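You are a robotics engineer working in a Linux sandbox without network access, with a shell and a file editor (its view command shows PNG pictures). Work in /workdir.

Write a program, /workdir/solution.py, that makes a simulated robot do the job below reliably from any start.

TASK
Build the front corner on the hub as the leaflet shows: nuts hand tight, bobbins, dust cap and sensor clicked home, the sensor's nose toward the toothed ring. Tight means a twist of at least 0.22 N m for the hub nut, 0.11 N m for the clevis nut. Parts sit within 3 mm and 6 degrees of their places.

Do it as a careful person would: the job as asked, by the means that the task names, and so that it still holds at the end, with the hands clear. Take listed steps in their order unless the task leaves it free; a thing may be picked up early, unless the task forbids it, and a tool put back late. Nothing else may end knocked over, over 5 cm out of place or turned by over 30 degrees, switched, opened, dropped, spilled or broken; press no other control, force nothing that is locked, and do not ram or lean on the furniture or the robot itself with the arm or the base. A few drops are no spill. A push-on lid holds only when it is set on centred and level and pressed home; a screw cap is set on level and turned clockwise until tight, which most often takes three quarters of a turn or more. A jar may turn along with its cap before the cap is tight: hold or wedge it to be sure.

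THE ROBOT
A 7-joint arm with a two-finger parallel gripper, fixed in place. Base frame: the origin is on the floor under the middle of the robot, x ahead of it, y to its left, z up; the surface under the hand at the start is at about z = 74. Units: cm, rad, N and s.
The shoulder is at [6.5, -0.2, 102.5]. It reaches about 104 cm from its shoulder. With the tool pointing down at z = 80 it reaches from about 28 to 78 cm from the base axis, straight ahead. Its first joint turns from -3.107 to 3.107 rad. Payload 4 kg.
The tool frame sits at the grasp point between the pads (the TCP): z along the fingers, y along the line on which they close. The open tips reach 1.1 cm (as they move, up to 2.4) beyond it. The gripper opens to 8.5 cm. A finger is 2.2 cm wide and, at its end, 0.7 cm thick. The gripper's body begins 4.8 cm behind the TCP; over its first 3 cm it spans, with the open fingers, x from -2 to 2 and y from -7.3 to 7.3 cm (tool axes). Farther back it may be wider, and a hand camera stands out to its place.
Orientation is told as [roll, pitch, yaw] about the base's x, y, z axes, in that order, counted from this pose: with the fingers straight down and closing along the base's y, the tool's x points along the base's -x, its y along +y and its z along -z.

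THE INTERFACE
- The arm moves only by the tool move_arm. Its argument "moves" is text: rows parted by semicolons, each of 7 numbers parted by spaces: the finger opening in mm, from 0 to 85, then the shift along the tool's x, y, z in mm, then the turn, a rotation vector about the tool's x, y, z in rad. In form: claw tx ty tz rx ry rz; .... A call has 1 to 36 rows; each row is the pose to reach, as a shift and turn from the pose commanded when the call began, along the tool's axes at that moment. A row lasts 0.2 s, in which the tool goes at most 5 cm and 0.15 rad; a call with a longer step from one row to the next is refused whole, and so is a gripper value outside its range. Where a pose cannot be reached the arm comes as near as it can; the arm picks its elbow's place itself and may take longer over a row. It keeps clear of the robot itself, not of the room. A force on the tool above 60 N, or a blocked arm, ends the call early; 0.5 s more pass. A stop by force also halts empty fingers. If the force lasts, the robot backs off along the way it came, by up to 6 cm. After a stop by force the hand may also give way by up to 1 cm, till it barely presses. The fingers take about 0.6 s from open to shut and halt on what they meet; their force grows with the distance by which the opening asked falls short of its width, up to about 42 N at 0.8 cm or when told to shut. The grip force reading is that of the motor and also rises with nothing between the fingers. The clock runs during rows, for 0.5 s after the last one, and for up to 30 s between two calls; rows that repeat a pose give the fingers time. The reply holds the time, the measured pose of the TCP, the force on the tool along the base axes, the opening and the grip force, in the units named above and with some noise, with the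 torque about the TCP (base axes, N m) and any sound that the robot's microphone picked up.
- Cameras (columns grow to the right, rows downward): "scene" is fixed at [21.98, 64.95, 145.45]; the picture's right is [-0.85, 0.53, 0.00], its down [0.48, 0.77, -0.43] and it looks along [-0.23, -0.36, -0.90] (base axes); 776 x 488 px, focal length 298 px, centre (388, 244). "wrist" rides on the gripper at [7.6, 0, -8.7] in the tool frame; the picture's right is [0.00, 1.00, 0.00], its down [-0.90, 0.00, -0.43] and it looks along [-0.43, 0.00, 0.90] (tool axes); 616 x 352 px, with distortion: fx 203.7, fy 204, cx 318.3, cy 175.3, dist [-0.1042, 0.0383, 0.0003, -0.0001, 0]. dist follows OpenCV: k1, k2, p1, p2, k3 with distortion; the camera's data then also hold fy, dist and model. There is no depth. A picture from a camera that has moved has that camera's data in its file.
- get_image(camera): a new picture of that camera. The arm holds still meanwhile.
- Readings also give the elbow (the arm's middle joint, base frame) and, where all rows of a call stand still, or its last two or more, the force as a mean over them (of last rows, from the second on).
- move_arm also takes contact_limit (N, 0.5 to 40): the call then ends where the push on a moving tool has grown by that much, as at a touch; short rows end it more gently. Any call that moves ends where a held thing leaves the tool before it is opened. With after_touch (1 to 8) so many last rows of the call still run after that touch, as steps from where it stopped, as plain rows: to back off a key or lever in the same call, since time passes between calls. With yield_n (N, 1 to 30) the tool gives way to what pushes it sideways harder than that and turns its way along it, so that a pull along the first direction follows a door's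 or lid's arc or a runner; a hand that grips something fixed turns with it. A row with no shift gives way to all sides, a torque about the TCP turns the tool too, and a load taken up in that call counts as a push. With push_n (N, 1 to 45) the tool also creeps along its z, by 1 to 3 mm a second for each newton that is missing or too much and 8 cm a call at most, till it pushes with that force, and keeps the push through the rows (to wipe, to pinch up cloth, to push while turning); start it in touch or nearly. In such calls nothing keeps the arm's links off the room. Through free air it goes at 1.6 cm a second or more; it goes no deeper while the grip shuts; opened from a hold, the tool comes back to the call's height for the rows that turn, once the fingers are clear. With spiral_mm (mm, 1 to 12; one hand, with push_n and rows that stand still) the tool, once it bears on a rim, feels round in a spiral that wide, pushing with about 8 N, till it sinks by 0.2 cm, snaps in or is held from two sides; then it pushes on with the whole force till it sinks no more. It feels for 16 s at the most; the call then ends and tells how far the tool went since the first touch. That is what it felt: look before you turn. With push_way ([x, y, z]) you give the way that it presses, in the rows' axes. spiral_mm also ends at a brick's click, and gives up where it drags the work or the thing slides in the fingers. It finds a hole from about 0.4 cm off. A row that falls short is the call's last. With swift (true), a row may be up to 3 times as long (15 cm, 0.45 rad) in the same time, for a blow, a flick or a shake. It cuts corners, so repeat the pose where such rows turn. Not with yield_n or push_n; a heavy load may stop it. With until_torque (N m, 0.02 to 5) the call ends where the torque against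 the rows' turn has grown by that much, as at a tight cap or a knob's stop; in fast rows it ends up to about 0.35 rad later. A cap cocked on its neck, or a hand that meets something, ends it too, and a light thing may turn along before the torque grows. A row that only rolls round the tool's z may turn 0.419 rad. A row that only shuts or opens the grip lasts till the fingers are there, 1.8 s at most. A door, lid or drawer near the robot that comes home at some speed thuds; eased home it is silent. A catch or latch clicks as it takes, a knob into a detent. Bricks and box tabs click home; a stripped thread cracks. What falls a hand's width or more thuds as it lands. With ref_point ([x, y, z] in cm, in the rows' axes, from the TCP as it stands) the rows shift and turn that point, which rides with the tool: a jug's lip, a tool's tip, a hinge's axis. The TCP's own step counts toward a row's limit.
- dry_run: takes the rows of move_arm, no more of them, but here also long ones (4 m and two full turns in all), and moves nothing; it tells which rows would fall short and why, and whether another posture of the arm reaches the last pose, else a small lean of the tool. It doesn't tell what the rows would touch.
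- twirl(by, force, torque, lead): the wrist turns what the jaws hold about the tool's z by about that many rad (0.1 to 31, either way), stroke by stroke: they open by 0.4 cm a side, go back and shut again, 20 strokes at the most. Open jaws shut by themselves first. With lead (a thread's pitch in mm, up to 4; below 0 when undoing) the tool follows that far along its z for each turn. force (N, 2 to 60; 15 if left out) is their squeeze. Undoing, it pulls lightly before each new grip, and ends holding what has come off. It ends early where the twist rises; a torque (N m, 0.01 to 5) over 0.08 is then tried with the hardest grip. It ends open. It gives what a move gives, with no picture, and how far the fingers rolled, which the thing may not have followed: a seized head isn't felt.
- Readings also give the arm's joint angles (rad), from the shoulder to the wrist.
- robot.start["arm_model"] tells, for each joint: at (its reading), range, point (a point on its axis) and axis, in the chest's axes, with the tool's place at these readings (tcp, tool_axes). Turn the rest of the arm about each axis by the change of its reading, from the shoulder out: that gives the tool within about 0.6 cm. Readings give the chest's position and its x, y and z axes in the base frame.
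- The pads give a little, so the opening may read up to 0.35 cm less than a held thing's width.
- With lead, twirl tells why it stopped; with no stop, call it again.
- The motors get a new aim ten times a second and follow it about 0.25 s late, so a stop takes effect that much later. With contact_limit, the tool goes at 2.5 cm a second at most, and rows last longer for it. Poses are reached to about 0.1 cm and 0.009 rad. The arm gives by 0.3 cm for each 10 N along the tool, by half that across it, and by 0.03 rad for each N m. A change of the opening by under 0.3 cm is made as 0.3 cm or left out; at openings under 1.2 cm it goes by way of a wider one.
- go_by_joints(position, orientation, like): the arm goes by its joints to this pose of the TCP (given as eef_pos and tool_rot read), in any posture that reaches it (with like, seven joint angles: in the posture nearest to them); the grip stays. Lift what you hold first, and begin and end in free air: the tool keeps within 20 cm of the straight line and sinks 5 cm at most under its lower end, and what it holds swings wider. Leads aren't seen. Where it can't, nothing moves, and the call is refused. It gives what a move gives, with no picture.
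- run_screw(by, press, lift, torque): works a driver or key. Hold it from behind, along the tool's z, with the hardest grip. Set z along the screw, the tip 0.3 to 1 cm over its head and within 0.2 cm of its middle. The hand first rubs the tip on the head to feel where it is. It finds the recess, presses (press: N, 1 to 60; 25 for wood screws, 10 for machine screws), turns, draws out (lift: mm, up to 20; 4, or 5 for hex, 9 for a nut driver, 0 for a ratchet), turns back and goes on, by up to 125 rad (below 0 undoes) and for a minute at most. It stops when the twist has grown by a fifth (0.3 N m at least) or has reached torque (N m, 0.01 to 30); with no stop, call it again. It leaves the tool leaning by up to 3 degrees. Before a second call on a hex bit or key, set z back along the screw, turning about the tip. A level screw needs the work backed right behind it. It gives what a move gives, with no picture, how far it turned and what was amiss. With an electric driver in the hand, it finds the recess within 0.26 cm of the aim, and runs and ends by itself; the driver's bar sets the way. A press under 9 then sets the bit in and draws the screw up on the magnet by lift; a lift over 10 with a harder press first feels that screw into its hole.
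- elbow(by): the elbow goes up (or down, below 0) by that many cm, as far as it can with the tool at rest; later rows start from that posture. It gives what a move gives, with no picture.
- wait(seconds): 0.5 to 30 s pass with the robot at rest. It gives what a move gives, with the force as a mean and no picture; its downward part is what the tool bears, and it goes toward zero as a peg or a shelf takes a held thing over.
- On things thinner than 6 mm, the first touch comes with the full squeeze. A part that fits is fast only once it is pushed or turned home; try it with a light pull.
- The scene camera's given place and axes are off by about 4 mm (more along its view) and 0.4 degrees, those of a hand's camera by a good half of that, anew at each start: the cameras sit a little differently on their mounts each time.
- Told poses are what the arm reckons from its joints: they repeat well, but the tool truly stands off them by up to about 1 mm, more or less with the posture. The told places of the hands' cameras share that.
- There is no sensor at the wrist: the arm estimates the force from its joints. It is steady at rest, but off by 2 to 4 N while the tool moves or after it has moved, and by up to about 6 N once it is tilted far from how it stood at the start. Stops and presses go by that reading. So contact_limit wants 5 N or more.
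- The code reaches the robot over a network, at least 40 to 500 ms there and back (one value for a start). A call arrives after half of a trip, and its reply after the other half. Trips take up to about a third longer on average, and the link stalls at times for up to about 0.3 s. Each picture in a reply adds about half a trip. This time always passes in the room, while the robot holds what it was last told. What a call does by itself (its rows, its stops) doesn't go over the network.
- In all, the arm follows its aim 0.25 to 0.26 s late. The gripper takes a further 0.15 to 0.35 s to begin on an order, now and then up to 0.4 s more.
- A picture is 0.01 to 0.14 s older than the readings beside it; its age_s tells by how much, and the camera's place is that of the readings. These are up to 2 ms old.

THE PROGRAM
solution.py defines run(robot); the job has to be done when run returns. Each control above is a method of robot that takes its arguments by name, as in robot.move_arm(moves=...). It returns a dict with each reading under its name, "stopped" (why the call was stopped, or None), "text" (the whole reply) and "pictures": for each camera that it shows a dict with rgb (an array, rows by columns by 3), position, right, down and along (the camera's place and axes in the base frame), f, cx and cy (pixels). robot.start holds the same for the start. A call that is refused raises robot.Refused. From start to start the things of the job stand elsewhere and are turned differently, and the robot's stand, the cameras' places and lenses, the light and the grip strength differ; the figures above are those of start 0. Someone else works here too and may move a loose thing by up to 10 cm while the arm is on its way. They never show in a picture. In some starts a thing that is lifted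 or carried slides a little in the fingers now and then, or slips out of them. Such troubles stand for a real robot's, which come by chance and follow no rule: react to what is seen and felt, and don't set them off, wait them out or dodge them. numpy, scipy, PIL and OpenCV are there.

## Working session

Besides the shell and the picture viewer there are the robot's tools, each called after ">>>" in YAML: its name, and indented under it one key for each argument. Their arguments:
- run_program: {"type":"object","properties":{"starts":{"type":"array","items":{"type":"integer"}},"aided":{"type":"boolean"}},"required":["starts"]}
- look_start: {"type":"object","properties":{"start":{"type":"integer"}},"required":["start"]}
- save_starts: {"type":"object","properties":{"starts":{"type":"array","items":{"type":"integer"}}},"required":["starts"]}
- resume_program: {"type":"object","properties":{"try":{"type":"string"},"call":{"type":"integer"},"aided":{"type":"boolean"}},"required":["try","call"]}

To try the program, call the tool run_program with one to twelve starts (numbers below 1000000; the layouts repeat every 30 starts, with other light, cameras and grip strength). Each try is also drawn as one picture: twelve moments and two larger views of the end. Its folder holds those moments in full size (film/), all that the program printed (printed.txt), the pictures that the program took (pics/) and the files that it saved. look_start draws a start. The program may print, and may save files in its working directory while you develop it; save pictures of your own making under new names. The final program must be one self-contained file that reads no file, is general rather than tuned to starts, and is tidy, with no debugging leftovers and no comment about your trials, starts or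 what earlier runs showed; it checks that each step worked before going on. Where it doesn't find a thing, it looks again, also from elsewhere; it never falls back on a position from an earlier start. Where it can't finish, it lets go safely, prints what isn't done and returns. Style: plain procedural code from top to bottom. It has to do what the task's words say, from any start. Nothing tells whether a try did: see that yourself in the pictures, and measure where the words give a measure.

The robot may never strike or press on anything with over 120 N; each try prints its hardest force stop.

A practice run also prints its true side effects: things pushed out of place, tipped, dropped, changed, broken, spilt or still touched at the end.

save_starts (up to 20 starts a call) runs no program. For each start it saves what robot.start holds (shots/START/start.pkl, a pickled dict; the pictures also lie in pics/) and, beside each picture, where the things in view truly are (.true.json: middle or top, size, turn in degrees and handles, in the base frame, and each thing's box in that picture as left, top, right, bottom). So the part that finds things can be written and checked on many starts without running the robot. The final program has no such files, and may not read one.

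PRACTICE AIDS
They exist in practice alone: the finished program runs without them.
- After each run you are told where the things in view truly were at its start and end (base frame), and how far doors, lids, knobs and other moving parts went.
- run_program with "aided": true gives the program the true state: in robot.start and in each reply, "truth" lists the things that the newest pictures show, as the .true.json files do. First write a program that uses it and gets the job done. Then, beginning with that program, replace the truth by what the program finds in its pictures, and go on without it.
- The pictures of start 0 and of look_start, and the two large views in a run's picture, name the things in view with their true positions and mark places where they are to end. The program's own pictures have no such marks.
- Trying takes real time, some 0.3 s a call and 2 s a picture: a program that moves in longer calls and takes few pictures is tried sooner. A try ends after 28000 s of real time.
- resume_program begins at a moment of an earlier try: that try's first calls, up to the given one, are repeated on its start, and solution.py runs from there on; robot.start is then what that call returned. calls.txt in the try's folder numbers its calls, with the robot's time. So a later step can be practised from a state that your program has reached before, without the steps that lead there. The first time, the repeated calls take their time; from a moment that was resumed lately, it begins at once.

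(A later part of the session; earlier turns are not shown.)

```bash
cd /workdir && cat src/10_shapes.py src/30_fit.py src/50_hub.py src/60_find.py
```

```text
# ---------------------------------------------------------------- outlines, as signed distances

def circle(r, cx=0.0, cy=0.0):
    return lambda x, y: np.hypot(x - cx, y - cy) - r


def box(x0, x1, y0, y1, corner=0.0):
    def distance(x, y):
        dx = np.maximum(x0 - x, x - x1) + corner
        dy = np.maximum(y0 - y, y - y1) + corner
        return np.hypot(np.maximum(dx, 0), np.maximum(dy, 0)) + np.minimum(np.maximum(dx, dy), 0) - corner
    return distance


def repeated(shape, count, phase=0.0):
    def distance(x, y):
        r, angle = np.hypot(x, y), wrap(np.arctan2(y, x) - phase, 2 * PI / count)
        return shape(r * np.cos(angle), r * np.sin(angle))
    return distance


def mirrored(shape):
    return lambda x, y: shape(x, np.abs(y))


def joined(*shapes):
    return lambda x, y: np.min([shape(x, y) for shape in shapes], axis=0)


def cut(shape, *holes):
    return lambda x, y: np.maximum(shape(x, y), -joined(*holes)(x, y))


def ring(outer, inner):
    return cut(circle(outer), circle(inner))


def hexagon(flats):
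    return repeated(lambda x, y: x - flats / 2, 6)


def taper(x0, half0, x1, half1):
    return lambda x, y: np.max([x0 - x, x - x1, np.abs(y) - np.interp(x, (x0, x1), (half0, half1))], axis=0)


def gear(root, tip, teeth):
    def distance(x, y):
        rise = np.clip(1.25 - 1.7 * np.abs(wrap(teeth * np.arctan2(y, x))) / PI, 0, 1)
        return np.hypot(x, y) - root - (tip - root) * rise
    return distance


def outline(shape, grid, reach, cell, spacing):
    """Points along a shape's outline, and the outward normals there."""
    loops = cv2.findContours((grid < 0).astype(np.uint8), cv2.RETR_LIST, cv2.CHAIN_APPROX_NONE)[0]
    picks = [loop[np.linspace(0, len(loop), max(8, int(len(loop) * cell / spacing)), False).astype(int), 0]
             for loop in loops if len(loop) > 8]
    points = np.vstack(picks) * cell - reach
    for _ in range(4):
        x, y = points.T
        slope = np.c_[shape(x + 0.05, y) - shape(x - 0.05, y), shape(x, y + 0.05) - shape(x, y - 0.05)] / 0.1
        size = np.maximum(norm(slope), 0.3)[:, None]
        points = points - shape(x, y)[:, None] * slope / size ** 2
    return points, slope / size


def body(reach, *layers):
    """A body made of layers (outline, bottom, top, edges), all within reach of its axis.

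    The edges that show in a picture: T all of the top outline, t and b the top and the bottom
    outline where they stand out against what is behind them.
    """
    cell, spacing = max(0.2, reach / 200), np.clip(reach / 40, 0.6, 1.6)
    axis = np.arange(-reach, reach + cell, cell)
    grids, hull, rows = [], [], [np.zeros((0, 7))]
    for shape, bottom, top, edges in layers:
        grids.append(shape(*np.meshgrid(axis, axis)).astype(np.float32))
        hull += [(x, y, z) for x, y in outline(shape, grids[-1], reach, cell, 6 * spacing)[0] for z in (bottom, top)]
        for edge in edges:
            points, normals = outline(shape, grids[-1], reach, cell, spacing)
            tags = np.tile([bottom if edge == 'b' else top, 0, edge == 'T'], (len(points), 1))
            rows.append(np.c_[points, tags[:, 0], normals, tags[:, 1:]])
    rows = np.vstack(rows)
    radii = [np.hypot(*np.meshgrid(axis, axis))[grid < -0.1].max() for grid in grids]
    return dict(layers=layers, grids=grids, radii=radii, reach=reach, cell=cell, hull=np.array(hull),
                points=rows[:, :3], normals=rows[:, 3:6], creased=rows[:, 6] > 0, height=np.max(hull, axis=0)[2])


def inside(model, layer, points, margin=0.0):
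    near = np.clip(points[..., 1::-1], -model['reach'], model['reach'])
    index = np.moveaxis(near + model['reach'], -1, 0) / model['cell']
    distance = map_coordinates(model['grids'][layer], index, order=1, mode='nearest')
    return distance + norm(points[..., 1::-1] - near) < margin


def pierces(model, starts, ways, near, far, layers=None):
    """Which of the rays, given in the body's frame, pass through it between these distances."""
    hit = np.zeros(len(starts), bool)
    (x, y, z), (dx, dy, dz) = starts.T, ways.T
    rise, run = np.where(np.abs(dz) < 1e-3, 1e-3, dz), np.maximum(dx * dx + dy * dy, 1e-9)
    middle = -(x * dx + y * dy) / run
    nearest = x * x + y * y - middle ** 2 * run
    for layer in layers or range(len(model['layers'])):
        _, bottom, top, _ = model['layers'][layer]
        span = np.sqrt(np.maximum(model['radii'][layer] ** 2 - nearest, 0) / run)
        a, b = (bottom + 0.03 - z) / rise, (top - 0.03 - z) / rise
        first = np.maximum(np.maximum(np.minimum(a, b), near), middle - span)
        last = np.minimum(np.minimum(np.maximum(a, b), far), middle + span)
        test = np.flatnonzero((last > first) & ~hit)
        steps = first[test, None] + (last - first)[test, None] * np.linspace(0, 1, 10)
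        hit[test] = inside(model, layer, starts[test, None] + steps[..., None] * ways[test, None], -0.05).any(axis=1)
    return hit


# ---------------------------------------------------------------- measuring in pictures

def project(view, points):
    local = apply(inv(view['camera']), points)
    depth = np.maximum(local[..., 2], 1.0)
    x, y = local[..., 0] / depth, local[..., 1] / depth
    k1, k2, p1, p2, k3 = view['dist']
    r2 = np.minimum(x * x + y * y, 9.0)
    radial = 1 + r2 * (k1 + r2 * (k2 + r2 * k3))
    bent = [x * radial + 2 * p1 * x * y + p2 * (r2 + 2 * x * x), y * radial + p1 * (r2 + 2 * y * y) + 2 * p2 * x * y]
    return np.stack(bent, axis=-1) * view['focal'] + view['centre']


def sample(image, pixels, how=cv2.INTER_LINEAR):
    pixels = np.clip(pixels, -50, 5000).astype(np.float32)
    return cv2.remap(image, pixels[..., 0], pixels[..., 1], how)


def tip_reach(opening):
    """How far the fingertips stand out beyond the TCP; they swing on links of 57 mm."""
    return np.sqrt(57.15 ** 2 - (opening / 2 - 6) ** 2) - 32.6


def clear_of_hand(view, opening):
    """The pixels that neither the fingers nor the picture's border spoil."""
    clear = np.zeros(view['image'].shape[:2], np.uint8)
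    clear[4:-4, 4:-4] = 1
    half, tip = opening / 2, tip_reach(opening)
    pad = [(11.5, half, tip), (11.5, half + 5, tip), (11.5, half + 5, tip - 39), (11.5, half, tip - 39)]
    back = [(9, half + 2, tip), (9, half + 9, tip), (10, half + 16, tip - 36), (10, half + 2, tip - 39)]
    links = [(14, half + 2, tip - 36), (15, half + 32, tip - 42), (20, 75, -55), (19, 6, -58)]
    palm = [(16, 0, -48), (16, 40, -48), (38, 75, -70), (38, 0, -70)]
    for piece in (pad, back, links, palm):
        for side in (-1, 1):
            corners = [(front * x, side * y, z) for x, y, z in piece for front in (-1, 1)]
            hull = cv2.convexHull(np.rint(project(view, apply(view['tool'], corners))).astype(np.int32))
            cv2.fillConvexPoly(clear, hull, 0)
    return cv2.erode(clear, np.ones((3, 3), np.uint8))


def hidden(points, eye, things):
    """Which points one of these bodies hides from the eye."""
    hit = np.zeros(len(points), bool)
    for model, T in things:
        starts = apply(inv(T), points)
        ways = apply(inv(T), eye) - starts
        hit |= pierces(model, starts, ways / norm(ways)[:, None], 1.0, 300)
    return hit


def showing(model, T, view, others=()):
    """The indices of the body's edge points that this view shows."""
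    points = apply(T, model['points'])
    keep = np.flatnonzero(sample(view['clear'], project(view, points)[None], cv2.INTER_NEAREST)[0])
    eye = view['camera'][:3, 3]
    local, normals = model['points'][keep], model['normals'][keep]
    ways = apply(inv(T), eye) - local
    ways /= norm(ways)[:, None]
    starts = local + 0.1 * normals
    behind = pierces(model, starts, -ways, 0.3, 3.0) & ~model['creased'][keep]
    keep = keep[~(pierces(model, starts, ways, 0.3, 4.0) | pierces(model, starts, ways, 4.0, 300) | behind)]
    return keep[~hidden(points[keep], eye, others)]


def edge_offsets(model, T, view, chosen, search):
    """For edge points: how many pixels off the picture's edge lies, how clear it is, and pixels per mm."""
    points = apply(T, model['points'][chosen])
    pixels = project(view, points)
    rates = np.stack([project(view, points + 0.1 * axis) - pixels for axis in np.eye(3)], axis=2) / 0.1
    along = np.einsum('nij,nj->ni', rates, np.cross(UP, model['normals'][chosen]) @ T[:3, :3].T)
    along /= np.maximum(norm(along), 1e-6)[:, None]
    across = np.c_[-along[:, 1], along[:, 0]]
    steps = np.arange(-search - 1.5, search + 1.6, 0.5)
    line = pixels[:, None] + steps[None, :, None] * across[:, None]
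    profile = np.mean([sample(view['image'], line + s * along[:, None], cv2.INTER_CUBIC) for s in (-0.7, 0, 0.7)], 0)
    slope = (profile[:, 4:] + profile[:, 3:-1] - profile[:, 1:-3] - profile[:, :-4]) / 3
    grey = slope.mean(axis=2, keepdims=True)
    slope = norm(grey + 2.0 * (slope - grey))
    left, mid, right = slope[:, :-2], slope[:, 1:-1], slope[:, 2:]
    places = steps[3:-3]
    merit = mid * (mid >= left) * (mid > right) * np.exp(-0.5 * (places / search) ** 2)
    best = np.arange(len(points)), merit.argmax(axis=1)
    bend = np.minimum(left[best] - 2 * mid[best] + right[best], -1e-6)
    offset = places[best[1]] + np.clip(0.25 * (left[best] - right[best]) / bend, -0.5, 0.5)
    clarity = np.clip((mid[best] - 5) / 20, 0, 1) * (merit[best] > 0)
    return points, offset, clarity, np.einsum('ni,nij->nj', across, rates)


def edge_equations(model, T, view, chosen, search, origin):
    """Weighted equations for a twist of the body about origin, and the share of edges that agree."""
    points, offset, clarity, rate = edge_offsets(model, T, view, chosen, search)
    weight = np.sqrt(clarity / (1 + (offset / (0.25 * search)) ** 2)) / max(0.6, 0.15 * search)
    agree = (np.abs(offset) < 0.8) & (clarity > 0.15)
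    return np.c_[rate, np.cross(points - origin, rate)] * weight[:, None], offset * weight, agree


def fit(model, T, views, slack, search=6, others=()):
    """Fits a body's pose to pictures. slack: how far each of the six freedoms may be off.

    Returns the pose and the share of its edges that are found where they should be.
    """
    start, stiffness = T, np.diag(1 / np.maximum(slack, 1e-5) ** 2)
    searches = [s for s in (24, 16, 10, 6, 4, 2.5) if s <= search for _ in range(2)] + [1.5] * 4
    for turn, reach in enumerate(searches):
        if turn in (0, len(searches) - 4):
            chosen = [showing(model, T, view, others) for view in views]
        sets = [edge_equations(model, T, v, c, reach, T[:3, 3]) for v, c in zip(views, chosen) if len(c) > 10]
        if not sets:
            return start, 0.0
        A, b, agree = (np.concatenate(column) for column in zip(*sets))
        T = nudged(T, np.linalg.solve(A.T @ A + stiffness, A.T @ b + stiffness @ twist_between(T, start)))
    return T, agree.mean()


# ---------------------------------------------------------------- finding the hub, calibrating the camera

def ground_grid(centre, half, cell):
    x, y = np.meshgrid(*[np.arange(-half, half + cell / 2, cell)] * 2)
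    return np.stack([x, y, 0 * x], axis=-1) + centre


def from_above(view, grid):
    """The picture laid onto a level grid of points, and where it covers that grid."""
    pixels = project(view, grid)
    return sample(view['image'], pixels), sample(view['clear'], pixels, cv2.INTER_NEAREST) > 0


def spot_hub(view, bench):
    """The rough pose of the hub, from its blue plate and the golden carrier off that plate's middle."""
    grid = ground_grid(SHOULDER * (1, 1, 0) + (bench + 8) * UP, 900, 2)
    image, seen = from_above(view, grid)
    red, green, blue = np.moveaxis(image, 2, 0)
    mask = cv2.morphologyEx(((blue > 1.3 * red + 5) & (green > red) & seen).astype(np.uint8), cv2.MORPH_OPEN,
                            np.ones((3, 3), np.uint8))
    mask = cv2.morphologyEx(mask, cv2.MORPH_CLOSE, np.ones((5, 5), np.uint8))
    for loop in sorted(cv2.findContours(mask, cv2.RETR_EXTERNAL, cv2.CHAIN_APPROX_SIMPLE)[0],
                       key=cv2.contourArea, reverse=True):
        middle, (length, width), angle = cv2.minAreaRect(loop)
        if length < width:
            length, width, angle = width, length, angle + 90
        if 95 < length < 135 and 70 < width < 100:
            plate = flat(*(grid[0, 0, :2] + 2 * np.array(middle)), bench, np.radians(angle))
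            ends = [plate @ flat(yaw=turn) @ flat(-14) for turn in (0, PI)]
            rim = [50 * heading(a) + 45 * UP for a in np.arange(0, 2 * PI, 0.1)]
            return max(ends, key=lambda T: np.mean(from_above(view, apply(T, rim)[None])[0] @ (1, 0, -1) > 0))
    return None


def overhead(place, yaw, height, tilt=0.0):
    """The tool pose that has the camera this high straight over a place."""
    T = hand_at(place, yaw, tilt)
    return shifted(T, place + height * UP - (T @ CAMERA_ON_TOOL)[:3, 3])


def find_hub(job):
    """Brings the camera over the hub. Returns the hub's rough pose and that view."""
    bench = 740.0
    hints = [spot_hub(as_view(job, picture), bench) for picture in job['robot'].start['pictures'].values()]
    places = [T[:3, 3] for T in hints if T is not None]
    places += [SHOULDER * (1, 1, 0) + 520 * heading(a) + bench * UP for a in (0.8, 0, -0.8, -1.6, 1.6)]
    for place in places:
        out = bearing_of(place)
        take_posture(job, overhead(place - 40 * heading(out), out, 400, 0.35))
        view = look(job)
        hub = spot_hub(view, bench)
        if hub is not None:
            hub, agreement = fit(HUB, hub, [view], (10, 10, 10, 0, 0, 0.1), search=6)
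            if agreement > 0.6:
                return hub, view
    raise Setback('the hub was not found')


def circle_hub(job):
    """Finds the hub and looks at it from several sides."""
    job['hub'], view = find_hub(job)
    views = [view]
    place, out = job['hub'][:3, 3], bearing_of(job['hub'][:3, 3])
    for turn, aside, height, tilt in ((-1.7, 15, 265, 0), (1.7, 15, 265, 0), (0, -70, 290, 0.55), (0, 25, 265, 0)):
        move(job, overhead(place + aside * heading(out + turn), out + turn, height, tilt))
        views.append(look(job))
    return views


def calibrate(job, views):
    """From views of the hub: its pose, how the camera sits on its mount and what the joints misread."""
    hub = job['hub']
    stiffness = 1 / np.array([20, 20, 20, 1e-5, 1e-5, 0.1, 3, 3, 8, 0.006, 0.006, 0.006] + [0.002] * 7) ** 2
    arm_slack = np.diag(np.array([0.12, 0.12, 0.12, 0.0004, 0.0004, 0.0003]) ** 2)
    for search in (10, 10, 6, 6, 4, 4, 2.5, 2.5, 1.5, 1.5, 1.5):
        H, agreement = np.diag(stiffness), []
        g = -stiffness * np.r_[np.zeros(6), twist_between(pose(), job['mount']), job['joint errors']]
        for view in views:
            camera = mounted(job, view)['camera']
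            chosen = showing(HUB, hub, view)
            if len(chosen) < 200:
                continue
            A, b, agree = edge_equations(HUB, hub, view, chosen, search, camera[:3, 3])
            shares = np.c_[lever(hub, camera), -np.kron(np.eye(2), camera[:3, :3]),
                           -lever(view['tool'], camera) @ view['effects']]
            eased = shares.T @ np.linalg.inv(np.eye(6) + A.T @ A @ arm_slack) @ A.T
            H, g = H + eased @ A @ shares, g + eased @ b
            agreement.append(agree.mean())
        change = np.linalg.solve(H, g)
        hub, job['mount'] = nudged(hub, change[:6]), job['mount'] @ pose(change[6:9], change[9:12])
        job['joint errors'] = job['joint errors'] + change[12:]
    dbg('hub', hub[:3, 3], np.degrees(yaw_of(hub)).round(2), 'mount', twist_between(pose(), job['mount']) * [1, 1, 1, 1e3, 1e3, 1e3], job['joint errors'] * 1e3, np.array(agreement))  # DEV
    if np.mean(agreement) < 0.7:
        raise Setback('the hub could not be measured')
    job['hub'], job['bench'] = hub, hub[2, 3]
    for view in views:
        mounted(job, view)
    note(job, job['reply'])
    CALLS[0] -= 1  # DEV



# ---------------------------------------------------------------- finding the parts

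def tints(view):
    """Lightness, redness and blueness of each pixel, against the wood in that picture."""
    if 'tints' not in view:
        red, green, blue = np.moveaxis(np.log(view['image'] + 10), 2, 0)
        values = np.stack([green, red - green, blue - green], axis=-1)
        wood = (view['clear'] > 0) & (abs(red - green - 0.27) < 0.17) & (abs(green - blue - 0.33) < 0.17)
        view['tints'] = values - (np.median(values[wood], axis=0) if wood.any() else np.float32((5, 0.2, -0.3)))
    return view['tints']


def coloured(view, colour, points):
    """How much the picture shows this colour at a grid of points, from 0 to 1."""
    pixels = project(view, points)
    margin = np.min(COLOURS[colour](*np.moveaxis(sample(tints(view), pixels), 2, 0)), axis=0)
    return np.clip(0.5 + margin / 0.15, 0, 1) * sample(view['clear'], pixels, cv2.INTER_NEAREST)


def stencil(shape, reach, cell, yaw):
    """A filter that answers to a patch of this shape with nothing like it right around."""
    half = cell * np.ceil((reach + 8) / cell)
    x, y, _ = np.moveaxis(apply(flat(yaw=-yaw), ground_grid(0, half, cell)), 2, 0)
    distance = shape(x, y)
    face, band = distance < 0, (distance > 1.5) & (distance < 6 + cell)
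    return (face / face.sum() - band / band.sum()).astype(np.float32)


def covered(things, points, margin):
    """Which points lie over or under one of these bodies."""
    hit = np.zeros(points.shape[:-1], bool)
    for model, T in things:
        near = norm(points[..., :2] - T[:2, 3]) < 1.42 * model['reach'] + margin
        local = apply(inv(T), points[near])
        hit[near] |= np.any([inside(model, layer, local, margin) for layer in range(len(model['layers']))], axis=0)
    return hit


def solid(things, points):
    """Which points lie within one of these bodies."""
    hit = np.zeros(len(points), bool)
    for model, T in things:
        local = apply(inv(T), points)
        for layer, (_, bottom, top, _) in enumerate(model['layers']):
            hit |= inside(model, layer, local) & (bottom < local[:, 2]) & (local[:, 2] < top)
    return hit


def spot(kind, view, centre, half, taken, bare):
    """Likely poses of a part whose underside lies level with the centre of a square, each with a score.

    bare: the share of wood that has to show around the part for the full score.
    """
    model, (count, repeats, _, colours) = MODELS[kind], KINDS[kind]
    reach = model['reach']
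    cell = np.clip(reach / 45, 1.0, 5.0)
    grid = ground_grid(centre, half + reach, cell)
    maps = [coloured(view, colour, grid + layer[2] * UP) for colour, layer in zip(colours[:2], model['layers'])]
    yaws = np.arange(0, 2 * PI / repeats, min(2.5 * cell / reach, 1.6 / repeats)) if repeats else [0.0]
    scores = np.array([sum(weight * cv2.filter2D(image, -1, stencil(layer[0], reach, cell, yaw), borderType=0)
                           for weight, image, layer in zip((1, 0.4), maps, model['layers'])) for yaw in yaws])
    halo = np.maximum(stencil(ring(reach + 8, reach), reach, cell, 0), 0)
    best = scores.max(axis=0) * np.minimum(cv2.filter2D(coloured(view, 'wood', grid), -1, halo) / bare, 1)
    sight = grid - view['camera'][:3, 3]
    best[covered(taken, grid, 6) | covered(taken, grid - sight / sight[..., 2:] * model['layers'][0][2], 6)] = 0
    found = []
    while len(found) < count + 2 and best.max() > 0.2:
        at = np.unravel_index(best.argmax(), best.shape)
        found.append((best[at], flat(*grid[at], yaws[scores[:, at[0], at[1]].argmax()])))
        best[norm(grid - grid[at]) < 1.2 * reach] = 0
    return found


def sightings(kind, view, centre, half, taken, bare=0.8):
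    """Parts of this kind in a view, fitted to their edges; the surest comes first."""
    found = []
    for score, T in spot(kind, view, centre, half, taken, bare):
        T, agreement = fit(MODELS[kind], T, [view], (5, 5, 0.5, 0, 0, 0.2), search=4)
        found.append((score * agreement, T))
    return sorted(found, key=lambda sighting: -sighting[0])


def spot_leaflet(job, views):
    """Where the leaflet stands: the wide stretch behind the hub at which the wood gives way to paper."""
    grid = ground_grid(apply(job['hub'], (80, 280, 0)), 420, 4)
    paper = np.max([coloured(view, 'grey', grid) for view in views], axis=0)
    wood = np.max([coloured(view, 'wood', grid) for view in views], axis=0)
    best = 0.4, None
    for yaw in yaw_of(job['hub']) + np.arange(-0.7, 0.71, 0.025):
        x, y, _ = np.moveaxis(apply(flat(yaw=-yaw), ground_grid(0, 240, 4)), 2, 0)
        sheet, before = box(-210, 210, 0, 16)(x, y) < 0, box(-230, 230, -16, 16)(x, y) < 0
        before &= ~sheet
        score = cv2.filter2D(paper - wood, -1, sheet / sheet.sum() - before / before.sum(), borderType=0) / 2
        if score.max() > best[0]:
            best = score.max(), flat(*grid[np.unravel_index(score.argmax(), score.shape)], yaw)
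    return [] if best[1] is None else [(LEAFLET, best[1])]


def rest_under(kind, T, view):
    """The rest that a part is laid out on. The disc's rails show through its hole."""
    turns = [T @ flat(yaw=k * PI / 3) for k in range(3 if kind == 'brake disc' else 1)]
    return RESTS[kind], max(turns, key=lambda turned: len(turns) > 1 and fit(
        RESTS[kind], turned, [view], (1, 1, 0, 0, 0, 0.02), 2.5, [(MODELS[kind], T)])[1])


def take_stock(job, views, wanted, least):
    """Lists the wanted parts in job['loose'] and their rests in job['rests'], as these views show them."""
    for kind in [kind for kind in KINDS if kind in wanted]:
        taken, level = job['fixtures'] + loose_bodies(job), (job['bench'] + KINDS[kind][2]) * UP
        found = [(score, T, view) for view in views
                 for score, T in sightings(kind, view, view['camera'][:3, 3] * (1, 1, 0) + level, 200, taken)]
        dbg('NOTE stock' * (least > 0.3), kind, wanted.count(kind), [(round(s, 2), *apply(inv(job['hub']), T[:3, 3])[:2].astype(int).tolist()) for s, T, _ in sorted(found, key=lambda x: -x[0]) if s > least - 0.1][:8])  # DEV
        count = wanted.count(kind)
        for score, T, view in sorted(found, key=lambda seen: -seen[0]):
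            if count and score > least and all(norm((T - part['pose'])[:2, 3]) > 15 for part in job['loose']):
                job['loose'].append(dict(kind=kind, pose=T, listed=True))
                job['rests'] += [rest_under(kind, T, view)] if kind in RESTS else []
                count -= 1


def still_there(job, part, views):
    """False if these views show that a listed part has left its place."""
    model, T = MODELS[part['kind']], part['pose']
    near = [view for view in views if norm((view['camera'] - T)[:2, 3]) < (view['camera'] - T)[2, 3]
            and len(showing(model, T, view, job['fixtures'])) > len(model['points']) / 3]
    return not near or fit(model, T, near, (2, 2, 1, 0, 0, 0.05), 2.5, job['fixtures'])[1] > 0.45


def update_stock(job, views):
    """Follows the listed parts that have been moved."""
    moved = [part for part in job['loose'] if not still_there(job, part, views)]
    job['loose'] = [part for part in job['loose'] if all(part is not other for other in moved)]
    take_stock(job, views, [part['kind'] for part in moved], 0.6)


def survey(job):
    """Pictures of the whole bench around the hub, each time from somewhat different places."""
    views, shift = [], (0, 70, -70)[job['surveys'] % 3]
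    job['surveys'] += 1
    near = [(along, -110, 290, 0.15) for along in (-280, 50, 380)]
    far = [(along, 80, 330, 0.45) for along in (380, 50, -280)]
    for along, outward, height, tilt in near + far:
        place = apply(job['hub'], (along + shift, outward, 0))
        (move if views else travel)(job, overhead(place, yaw_of(job['hub']) + PI / 2, height, tilt))
        views.append(look(job))
    return views
```

```bash
cd /workdir && cat src/65_search.py src/80_place.py src/90_run.py
```

```text
# ---------------------------------------------------------------- finding a part that has fallen or been moved

def middle_of(kind, T):
    return apply(T, MODELS[kind]['height'] / 2 * UP)


def foot_of(kind, T):
    return apply(T, MODELS[kind]['hull'])[:, 2].min()


def turned_over(kind, T):
    return T @ pose(MODELS[kind]['height'] * UP, (PI, 0, 0))


def look_around(job, place, size):
    """Pictures of a place from three sides."""
    job['claw'], views = 85, []
    out, height = bearing_of(place), 150 + 1.2 * size
    for back, aside in ((0.2, 0.65), (0.5, 0), (0.2, -0.65)):
        T = hand_at(place + (height - 86) * UP + height * (aside * heading(out + PI / 2) - back * heading(out)), out)
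        travel(job, shifted(T, rise_over(obstacles(job), apply(T, hand_points(85))) * UP))
        views.append(look(job))
    return views


def accounted_for(things, colour, points, eye):
    """Which lines of sight, from the eye to these points, meet a body that has this colour."""
    alike = [MODELS[kind] for kind in KINDS if colour in KINDS[kind][3]]
    return hidden(points, eye, [thing for thing in things if any(thing[0] is model for model in alike)])


def patches(job, kind, view, things):
    """The places at which a view shows a patch of the part's colour and size, apart from these things."""
    colour, size = KINDS[kind][3][:2][-1], 6 if kind == 'sensor' else MODELS[kind]['reach']
    eye = view['camera'][:3, 3]
    grid = ground_grid(eye * (1, 1, 0) + job['bench'] * UP, 1.4 * (eye[2] - job['bench']), 2)
    mask = coloured(view, colour, grid) > 0.5
    known = np.zeros(mask.shape, np.uint8)
    known[mask] = accounted_for(things, colour, grid[mask], eye)
    mask = cv2.medianBlur((mask > cv2.dilate(known, np.ones((5, 5), np.uint8))).astype(np.uint8), 3)
    for loop in cv2.findContours(mask, cv2.RETR_EXTERNAL, cv2.CHAIN_APPROX_SIMPLE)[0]:
        middle, radius = cv2.minEnclosingCircle(loop)
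        if 0.4 * size < 2 * radius < 3 * size:
            foot = grid[0, 0] + 2 * np.r_[middle, 0]
            sight = eye + (foot - eye) * np.arange(60, eye[2] - foot[2] - 6, 2)[:, None] / (eye[2] - foot[2])
            place = sight[np.argmax(np.r_[solid(things, sight - 7 * UP)[:-1], True])]
            halo = np.array([[foot + (2 * radius + 12) * heading(a) for a in np.arange(0, 2 * PI, 0.2)]])
            leaflet = [thing for thing in things if thing[0] is LEAFLET]
            on_bench = (coloured(view, 'wood', halo)[0] > 0.5) | hidden(halo[0], eye, things)
            if (2 * radius * norm(place - eye) / norm(foot - eye) < 1.5 * size
                    and np.mean(on_bench & ~hidden(halo[0], eye, leaflet)) > 0.55):
                yield place, cv2.contourArea(cv2.convexHull(loop)) / (PI * radius ** 2)


def likely_places(job, kind, views, lost_at):
    """Where the part may lie. Full patches that several views show near where it was lost come first."""
    things, apart, places = obstacles(job), MODELS[kind]['reach'] + 12, []
    found = [patch for view in views for patch in patches(job, kind, view, things)]
    for view in views:
        below = view['camera'][:3, 3] * (1, 1, 0) + (job['bench'] + KINDS[kind][2]) * UP
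        found += [(middle_of(kind, T), 1) for score, T in sightings(kind, view, below, 200, things) if score > 0.5]

    def merit(patch):
        support = sum(fullness for place, fullness in found if norm(place - patch[0]) < apart)
        return min(support, 2) + patch[1] - norm((patch[0] - lost_at)[:2]) / 150

    for place, _ in sorted(found, key=merit, reverse=True):
        if all(norm(place - other) > apart for other in places):
            places.append(place)
    return places


def colour_match(model, T, evidence):
    """How much of a body's outline in the pictures has its colours, less how much has not; and the sum."""
    balance = area = 0.0
    for points, ways, shades in evidence:
        starts, ways = apply(inv(T), points), ways @ T[:3, :3]
        hits = np.array([pierces(model, starts, ways, -300, 300, [layer]) for layer in range(len(shades))])
        shown = np.where(hits, shades, -1).max(axis=0)[hits.any(axis=0)]
        balance, area = balance + shown.sum(), area + np.abs(shown).sum()
    return balance, area


def climb(model, T, evidence, steps, freedoms):
    """Shifts and turns a body about its middle, in ever finer steps, for as long as it matches better."""
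    middle, best = flat(z=model['height'] / 2), colour_match(model, T, evidence)[0]
    units = np.diag([1, 1, 1] + [1.5 / model['reach']] * 3)[:freedoms]
    for step in steps:
        before = -np.inf
        while best > before:
            before = best
            for twist in step * np.r_[units, -units]:
                moved = nudged(T @ middle, twist) @ inv(middle)
                best, T = max((best, T), (colour_match(model, moved, evidence)[0], moved), key=lambda trial: trial[0])
    return best, T


def match_outline(kind, views, place, things):
    """The pose, any way up, in which a part best fills the patches of its colours near a place, and how well."""
    model, (_, repeats, _, colours) = MODELS[kind], KINDS[kind]
    cell, middle = max(1.0, model['reach'] / 24), flat(z=model['height'] / 2)
    grid = ground_grid(place, 1.3 * model['reach'] + 20, cell)
    points, evidence = grid.reshape(-1, 3), []
    for view in views:
        eye = view['camera'][:3, 3]
        ways = (eye - points) / norm(eye - points)[:, None]
        free = from_above(view, grid)[1].ravel() & ~hidden(points + 8 * ways, eye, things)
        evidence.append((points, ways, [(2 * coloured(view, colour, grid).ravel() - 1) * free
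                                        * ~accounted_for(things, colour, points - 30 * ways, eye) for colour in colours]))
    turns = [flat(yaw=yaw) for yaw in np.arange(0, 2 * PI / (repeats or 24), PI / 6)]
    if kind in ROUND:
        turns += [turn @ pose(turn=(0, PI, 0)) for turn in turns]
        turns += [flat(yaw=yaw) @ pose(turn=(0, 1.4, 0)) @ flat(yaw=spin) for yaw in np.arange(0, 2 * PI, PI / 6)
                  for spin in ((-PI / 2, 0, PI / 2) if repeats == 1 else (0,))]
    guesses = [pose(place) @ turn @ inv(middle) for turn in turns]
    for steps, freedoms, kept in (((5, 2), 3, 8), ((3, 1.5), 6, 2), ((0.8, 0.4), 6, 1)):
        trials = [climb(model, T, evidence, cell * np.array(steps), freedoms) for T in guesses]
        guesses = [T for _, T in sorted(trials, key=lambda trial: -trial[0])[:kept]]
    balance, area = colour_match(model, guesses[0], evidence)
    return guesses[0], balance / max(area, 150)


def wrong_way_round(views, T):
    """Whether the dust cap shows its dark inside where its top should be."""
    votes = 0.0
    for view in views:
        eye = apply(inv(T), view['camera'][:3, 3]) - 6 * UP
        circles = [[r * heading(a) + 12 * (eye[2] > 0) * UP for a in np.arange(0, 2 * PI, 0.2)] for r in (9, 14.2)]
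        inner, rim = sample(tints(view), project(view, apply(T, circles)))[..., 0].mean(axis=1)
        votes += (rim - inner - 0.12) * eye[2] / norm(eye)
        dbg('      hollow', round(rim - inner, 2), round(eye[2] / norm(eye), 2))  # DEV
    return votes > 0


def stem_up(views, T):
    """Whether the dark mouth of a bobbin's bore lies a stem's length above its head, which is where T has it."""
    mouths = apply(T, [[1.2 * heading(a) + z * UP for a in range(6)] for z in (18, 27)])
    low, high = np.mean([sample(tints(view), project(view, mouths))[..., 0] for view in views], axis=(0, 2))
    red = np.mean([sample(view['image'], project(view, mouths))[..., 0] for view in views], axis=(0, 2)); dbg('      stem', round(low - high, 2), red)  # DEV
    return high < low


def examine(job, kind, views, place):
    """The pose of the part that these views show near a place, or None."""
    model, things, repeats = MODELS[kind], obstacles(job), KINDS[kind][1]
    T, match = match_outline(kind, views, place, things)
    if T[2, 2] < 0 and kind not in ('bobbin', 'sensor'):
        T = turned_over(kind, T)
    if T[2, 2] < -0.9 and kind == 'bobbin':
        T = turned_over(kind, T) @ flat(z=-9.1)
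    if standing(T):
        spins = np.linspace(0, 2 * PI / repeats, 12 if kind == 'brake disc' else 3, False) if repeats > 2 else (0,)
        guesses = [start @ flat(yaw=spin) for start in (T, flat(*T[:3, 3], yaw_of(T))) for spin in spins]
        T, agreement = max((fit(model, guess, views, (4, 4, 4, 0.1, 0.1, 0.1), 4, things) for guess in guesses),
                           key=lambda result: result[1])
        dbg('      edges', round(agreement, 2))  # DEV
        match = (match + 3 * agreement - 1.6) / 2
        if lean_of(T) < 1.8 / model['reach']:
            T = flat(*(apply(T, model['height'] * UP) - model['height'] * UP), yaw_of(T))
        if kind == 'bobbin' and stem_up(views, T):
            T = turned_over(kind, T) @ flat(z=-9.1)
    else:
        seen, agreement = fit(model, T, views, (1.5, 1.5, 1.5, 0.15, 0.15, 0.15), 2.5, things)
        dbg('      edges', round(agreement, 2), (inv(job['hub']) @ T)[:3, 2])  # DEV
        T = seen if agreement > 0.8 else T
        if abs(T[2, 2]) < (0.3 if kind == 'sensor' else 0.2):
            middle = flat(z=model['height'] / 2)
            T = nudged(T @ middle, np.r_[0, 0, 0, T[2, 2] * np.cross(UP, T[:3, 2])]) @ inv(middle)
    if kind == 'dust cap' and wrong_way_round(views, T):
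        T = turned_over(kind, T)
    over = foot_of(kind, T) - job['bench']
    dbg('NOTE examine', kind, round(match, 2), 'at', apply(inv(job['hub']), middle_of(kind, T)).round(), (inv(job['hub']) @ T)[:3, 2], 'over', round(over, 1))  # DEV
    for view in views: view['fits'].append((kind, T))  # DEV
    return shifted(T, -over * (over < 2.5) * UP) if match > 0.45 and over > -7 else None


def in_colour(kind, T, views, things):
    """How much of a part's telling face has its colour in these views."""
    model, layer, shares = MODELS[kind], int(kind in ('sensor', 'clevis nut')), [0.0]
    for view in views:
        chosen = showing(model, T, view, things)
        chosen = chosen[model['points'][chosen, 2] == model['layers'][layer][2]]
        if len(chosen):
            face = apply(T, (model['points'] - 1.2 * model['normals'])[chosen])
            shares += list(coloured(view, KINDS[kind][3][layer], face[None])[0])
    return np.mean(shares)


def over_seat(job, kind, seat, views, heights):
    """The pose of a part that these views show at about one of these heights over its seat, or None."""
    fits = [fit(MODELS[kind], seat @ flat(z=z, yaw=yaw), views, (0.7, 0.7, 3, 0.02, 0.02, 0.15), 4, job['fixtures'])
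            for z in heights for yaw in ((0, 0.35, -0.35) if kind in (*THREADS, 'sensor') else (0,))]
    seen, agreement = max(fits, key=lambda result: result[1])
    colour = in_colour(kind, seen, views, job['fixtures'])
    dbg('RES', kind, round(agreement, 2), apply(inv(seat), seen[:3, 3]), 'lean', round(lean_of(seen), 3), 'yaw', round(wrap(yaw_of(inv(seat) @ seen), 2 * PI / (KINDS[kind][1] or 1)), 3), 'colour', round(colour, 2))  # DEV
    for view in views: view['fits'].append((kind, seen))  # DEV
    return seen if agreement > 0.6 and (colour > 0.55 or KINDS[kind][3] == ('black',)) else None


def lookouts(job, lost_at):
    """Ever wider looks: around where a part was lost, over the whole bench, and under the hub's overhangs."""
    yield look_around(job, lost_at, 70)
    yield survey(job)
    for along, outward in ((-130, 0), (0, -110), (130, 0), (0, 110)):
        yield look_around(job, apply(job['hub'], (along, outward, 0)), 15)


def search(job, step):
    """The pose of a part that has just been lost or missed, or None."""
    kind, seat = step['kind'], job[step['base']] @ step['seat']
    size, lost_at, tried = MODELS[kind]['reach'], job['tool'][:3, 3] * (1, 1, 0) + job['bench'] * UP, []
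    if norm((lost_at - seat[:3, 3])[:2]) < 30 + size:
        T = over_seat(job, kind, seat, look_around(job, seat[:3, 3], size), range(0, step['entry'] + 2, 4))
        if T is not None:
            return T
    for views in lookouts(job, lost_at):
        update_stock(job, views)
        places = [at for at in likely_places(job, kind, views, lost_at) if all(norm(at - old) > size for old in tried)]
        for place in places[:len(views) // 2 + 1]:
            tried.append(place)
            T = examine(job, kind, look_around(job, place, size), place)
            if T is not None:
                return T
    return None



# ---------------------------------------------------------------- fitting a part

PALM_OVER_SPINDLE = 88.0  # the TCP's least height over the bench while the spindle is between the fingers


def measure_base(job, step, view, hiding):
    """The pose of what the part is fitted to, as this very view shows it."""
    model = MODELS.get(step['base'], HUB)
    others = [thing for thing in job['fixtures'] if thing[0] is not model and thing[0] is not LEAFLET]
    seen, agreement = fit(model, job[step['base']], [view], (1, 1, 0.2, 0, 0, 0.01), 2.5, others + hiding)
    dbg('    base', round(agreement, 2), (twist_between(pose(), inv(job[step['base']]) @ seen) * [1, 1, 1, 1e3, 1e3, 1e3])[[0, 1, 2, 5]])  # DEV
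    view['fits'].append((step['base'], seen))  # DEV
    return seen if agreement > 0.6 else job[step['base']]


def line_up(job, step):
    """Brings the held part just above where it engages. Returns the tool pose that would seat it."""
    kind = step['kind']
    tightest = pose((110, 0, 13) if kind == 'upright' else (0, 0, 0))
    for turn in range(5):
        view = look(job)
        held = held_pose(job, kind, view)
        if held is None:
            raise Setback(f'the {kind} is not in the fingers as it was')
        if norm((held - job['held'])[:3, 3]) > 1.5 or norm(twist_between(job['held'], held)[3:5]) > 0.06:
            job['held'] = held
        seen = {**job, step['base']: measure_base(job, step, view, [(MODELS[kind], view['tool'] @ held)])}
        tool = min(seatings(seen, step, held), key=lambda T: norm(twist_between(job['tool'], T)[3:]))
        if awkwardness(shifted(tool, (step['short'] + 5) * UP), job['opening'] + 4, job['fixtures']) >= IMPOSSIBLE:
            raise Setback(f'the {kind} cannot be fitted the way it is held')
        if kind == 'brake disc':
            tips = flat(z=held[2, 3])  # leaning outward keeps the hand's knuckle off the spindle
            tool = tool @ tips @ pose(turn=(-0.02 * np.sign(held[1, 3]), 0, 0)) @ inv(tips)
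        goal = shifted(tool, (step['entry'] + 3) * UP)
        miss = twist_between(goal @ held @ tightest, job['tool'] @ held @ tightest)
        dbg('    off', miss * [1, 1, 1, 1e3, 1e3, 1e3])  # DEV
        if norm(miss[:2]) < 0.4 + 0.1 * turn and abs(miss[2]) < 1.5 and norm(miss[3:]) < 0.02:
            break
        if settle(job, goal, held @ tightest) and norm(miss[3:]) < 0.03 and kind != 'brake disc':
            break
    return tool, held


def slide_on(job, step, tool, feeling):
    """Lowers the lined-up part, if need be feeling for the way in. Tells whether it went on."""
    floor = job['bench'] + PALM_OVER_SPINDLE * (step['kind'] != 'bobbin')
    enough = max(tool[2, 3] + step['short'], floor)
    spare = 2.5 if step['kind'] in CLICKING else 1.5
    for limit in (6, 10):
        if job['tool'][2, 3] > enough + spare:
            lower(job, job['aim'][2, 3] - max(enough - 4, floor), limit)
            dbg('    left', round(job['tool'][2, 3] - enough, 1))  # DEV
    if feeling and job['tool'][2, 3] > enough + spare:
        send(job, [job['aim']] * 4, push_n=8, spiral_mm=3)
        dbg('    left', round(job['tool'][2, 3] - enough, 1))  # DEV
        send(job, [job['tool']] * 2)
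        if job['tool'][2, 3] > enough + spare:
            return slide_on(job, step, tool, False)
    return job['tool'][2, 3] < enough + spare


def put_on(job, step):
    """Brings the held part onto its seat, or as far as it goes without a push or a turn. Returns the seat."""
    kind = step['kind']
    cost, tool = plan_seating(job, step, job['held'])
    if cost >= IMPOSSIBLE:
        raise Setback(f'the {kind} has to be taken another way')
    travel(job, shifted(tool, (step['entry'] + 18) * UP))
    job['clicked'] = False
    for attempt in range(4):
        tool, held = line_up(job, step)
        if kind == 'brake disc' or slide_on(job, step, tool, attempt > 0):
            return tool @ held
        move(job, shifted(job['tool'], (tool - job['tool'])[2, 3] * UP + (step['entry'] + 15) * UP), step=8)
    raise Setback(f'the {kind} does not go on')


def click_home(job, step, seat):
    """Presses on the part's top with shut fingers until it clicks."""
    kind = step['kind']
    tool = hand_at(seat[:3, 3] + (MODELS[kind]['height'] + tip_reach(0)) * UP, yaw_of(job['aim']))
    set_claw(job, 0)
    move(job, shifted(tool, 6 * UP), step=10)
    lower(job, 10)
    dbg('    top at', round(job['tool'][2, 3] - tool[2, 3], 1))  # DEV
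    if abs(job['tool'][2, 3] - tool[2, 3] - 1) < 3:
        for force in (20, 33, 45):
            if force == 20 or not job['clicked']:
                send(job, [job['aim']] * 6, push_n=force)
        for _ in range(3):
            if not job['clicked']:
                send(job, [shifted(job['aim'], -2 * UP)] * 3)
    dbg('    top at', round(job['tool'][2, 3] - tool[2, 3], 1))  # DEV
    move(job, shifted(tool, 10 * UP), step=15)
    if not job['clicked']:
        raise Setback(f'the {kind} did not click')


def screw_down(job, step, seat, left):
    """Runs the nut down by what is left of its thread and tightens it."""
    kind = step['kind']
    (pitch, torque), (width, tips, _) = THREADS[kind], GRIPS[kind]
    set_claw(job, width + 8)
    job['held'] = None
    for _ in range(8):
        tool = hand_at(seat[:3, 3] + (max(left, 0) + tips + tip_reach(width)) * UP, yaw_of(job['tool']))
        send(job, [shifted(tool, 3 * UP)] * 2 + [tool] * 3)
        reply = note(job, job['robot'].twirl(by=10 * PI / 3, force=15, torque=torque, lead=pitch))
        job['claw'], left = job['opening'], left - reply['fingers rolled'] * pitch / (2 * PI)
        dbg('    left', round(left, 2))  # DEV
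        if reply['stopped']:
            break
    job['claw'] = width + 20
    send(job, [job['aim']] * 3 + [shifted(job['aim'], rise * UP) for rise in (8, 20, 50, 90)])
    take_posture(job, hand_at(job['aim'][:3, 3], bearing_of(seat[:3, 3])))
    if 'torque asked' not in (reply['stopped'] or ''):
        raise Setback(f'the {kind} did not come tight')


def misfit(job, step, T):
    """By how much a part is off its seat, as a share of what is allowed. The next part presses a seal or bearing down."""
    kind, off = step['kind'], inv(job[step['base']] @ step['seat']) @ T
    angle = max(np.arccos(min(off[2, 2], 1)), abs(yaw_of(off)) * (kind == 'sensor'))
    height = 8.5 if kind in ('seal ring', 'bearing') else 3.5 if kind in CLICKING else 2.5
    return max(norm(off[:2, 3]) / 2.5, abs(off[2, 3]) / height, angle / 0.08)


def inspect(job, step, expected):
    """Looks whether the part sits on its seat. Returns its pose."""
    kind = step['kind']
    job['claw'] = 85 if kind == 'brake disc' else max(job['claw'], 45)
    move(job, shifted(job['aim'], (max(expected[2, 3] + 85, job['bench'] + 165) - job['aim'][2, 3]) * UP))
    seen = over_seat(job, kind, expected, [look(job)], (0, 4, 8))
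    if seen is None or misfit(job, step, seen) > 1:
        raise Setback(f'the {kind} does not sit on its seat')
    return seen


# ---------------------------------------------------------------- the job

def prepare(job):
    """Measures the hub and the camera, and finds the parts."""
    views = circle_hub(job)
    calibrate(job, views)
    job['fixtures'] = [(HUB, job['hub'])]
    bench_views = survey(job)
    calibrate(job, views + bench_views)
    job['fixtures'] = [(HUB, job['hub'])] + spot_leaflet(job, bench_views[3:])
    take_stock(job, bench_views, [step['kind'] for step in STEPS], 0.25)


def find_part(job, step):
    """A part for this step. One that is missing from the list comes first: it may lie in the way."""
    kind = step['kind']
    needed, listed = (sum(thing['kind'] == kind for thing in job[which]) for which in ('to do', 'loose'))
    T = search(job, step) if listed < needed else None
    if T is not None:
        return dict(kind=kind, pose=T, listed=False)
    for index, part in enumerate(job['loose']):
        if part['kind'] == kind:
            return job['loose'].pop(index)
    raise Setback(f'no {kind} is to be seen')


def bring(job, step):
    """Gets a part onto its seat, short of a push or a turn. Returns the seat and the part's height over it."""
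    kind = step['kind']
    for _ in range(5):
        part = find_part(job, step)
        left = (part['pose'] - job[step['base']] @ step['seat'])[2, 3]
        seat = flat(*(part['pose'][:3, 3] - left * UP), yaw_of(part['pose']))
        if misfit(job, step, shifted(part['pose'], -np.clip(left, 0, step['short']) * (kind in THREADS) * UP)) < 1:
            job['claw'] = min(GRIPS[kind][0] + 20, 85)
            travel(job, hand_at(part['pose'][:3, 3] + 80 * UP, bearing_of(seat[:3, 3])))
            return seat, left
        if take(job, part, step):
            seat = put_on(job, step)
            if kind not in THREADS:
                let_go(job, kind)
            return seat, step['short']
        retrieve(job, part)
        lay_down(job, kind)
    raise Setback(f'the {kind} does not stay upright')


def fit_part(job, step):
    kind = step['kind']
    seat, left = bring(job, step)
    if kind in THREADS:
        screw_down(job, step, seat, left)
    if kind == 'sensor':
        inspect(job, step, seat)
    if kind in CLICKING:
        click_home(job, step, seat)
    seen = inspect(job, step, seat)
    job['fixtures'].append((MODELS[kind], seen))
    if kind == 'upright':
        job['upright'] = flat(*seen[:2, 3], seat[2, 3], yaw_of(seen))


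def regroup(job):
    """After a setback: lays down a part that is still in the hand, or else draws the fingers out."""
    if job['held'] is not None and job['opening'] > 4:
        lay_down(job, job['taken']['kind'])
    else:
        job['held'] = None
        set_claw(job, job['opening'] + 8)
        move(job, job['tool'] @ flat(z=-30), step=10)


def do_step(job, step):
    job['clicked'], job['grips tried'] = False, []
    for attempt in range(6):
        try:
            if attempt:
                regroup(job)
            return fit_part(job, step)
        except (Setback, job['robot'].Refused) as trouble:
            print(f'Setback: {trouble}.')
            dbg('SETBACK', trouble); look(job)  # DEV
            if attempt and 'to be seen' in str(trouble): break  # DEV
    if step['kind'] in ('bobbin', 'sensor', 'dust cap', 'clevis nut'): regroup(job); return dbg('NOTE skipped')  # DEV
    raise Setback(f"the {step['kind']} could not be fitted")


def park(job):
    """Takes the open hand up and clear of the work."""
    for attempt in range(3):
        try:
            if attempt or job['to do']:
                regroup(job)
            job['claw'] = 85
            return travel(job, waiting_pose(job))
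        except (Setback, job['robot'].Refused) as trouble:
            print(f'Setback: {trouble}.')


def run(robot):
    job = {'robot': robot, 'arm': robot.start['arm_model'], 'claw': 85, 'mount': pose(), 'camera shifts': [],
           'joint errors': np.zeros(7), 'to do': list(STEPS), 'fixtures': [], 'loose': [], 'rests': [],
           'surveys': 0, 'held': None, 'clicked': False}
    try:
        note(job, robot.start)
        prepare(job)
        while job['to do']:
            if snap(job, str(len(STEPS) - len(job['to do'])) + ' ' + job['to do'][0]['kind']): break  # DEV
            do_step(job, job['to do'][0])
            job['to do'].pop(0)
    except (Setback, robot.Refused) as trouble:
        print(f'Stopped: {trouble}.')
    if job['fixtures']:
        park(job)
    print('Not fitted: ' + ', '.join(step['kind'] for step in job['to do']) if job['to do'] else 'All parts are fitted.')
```

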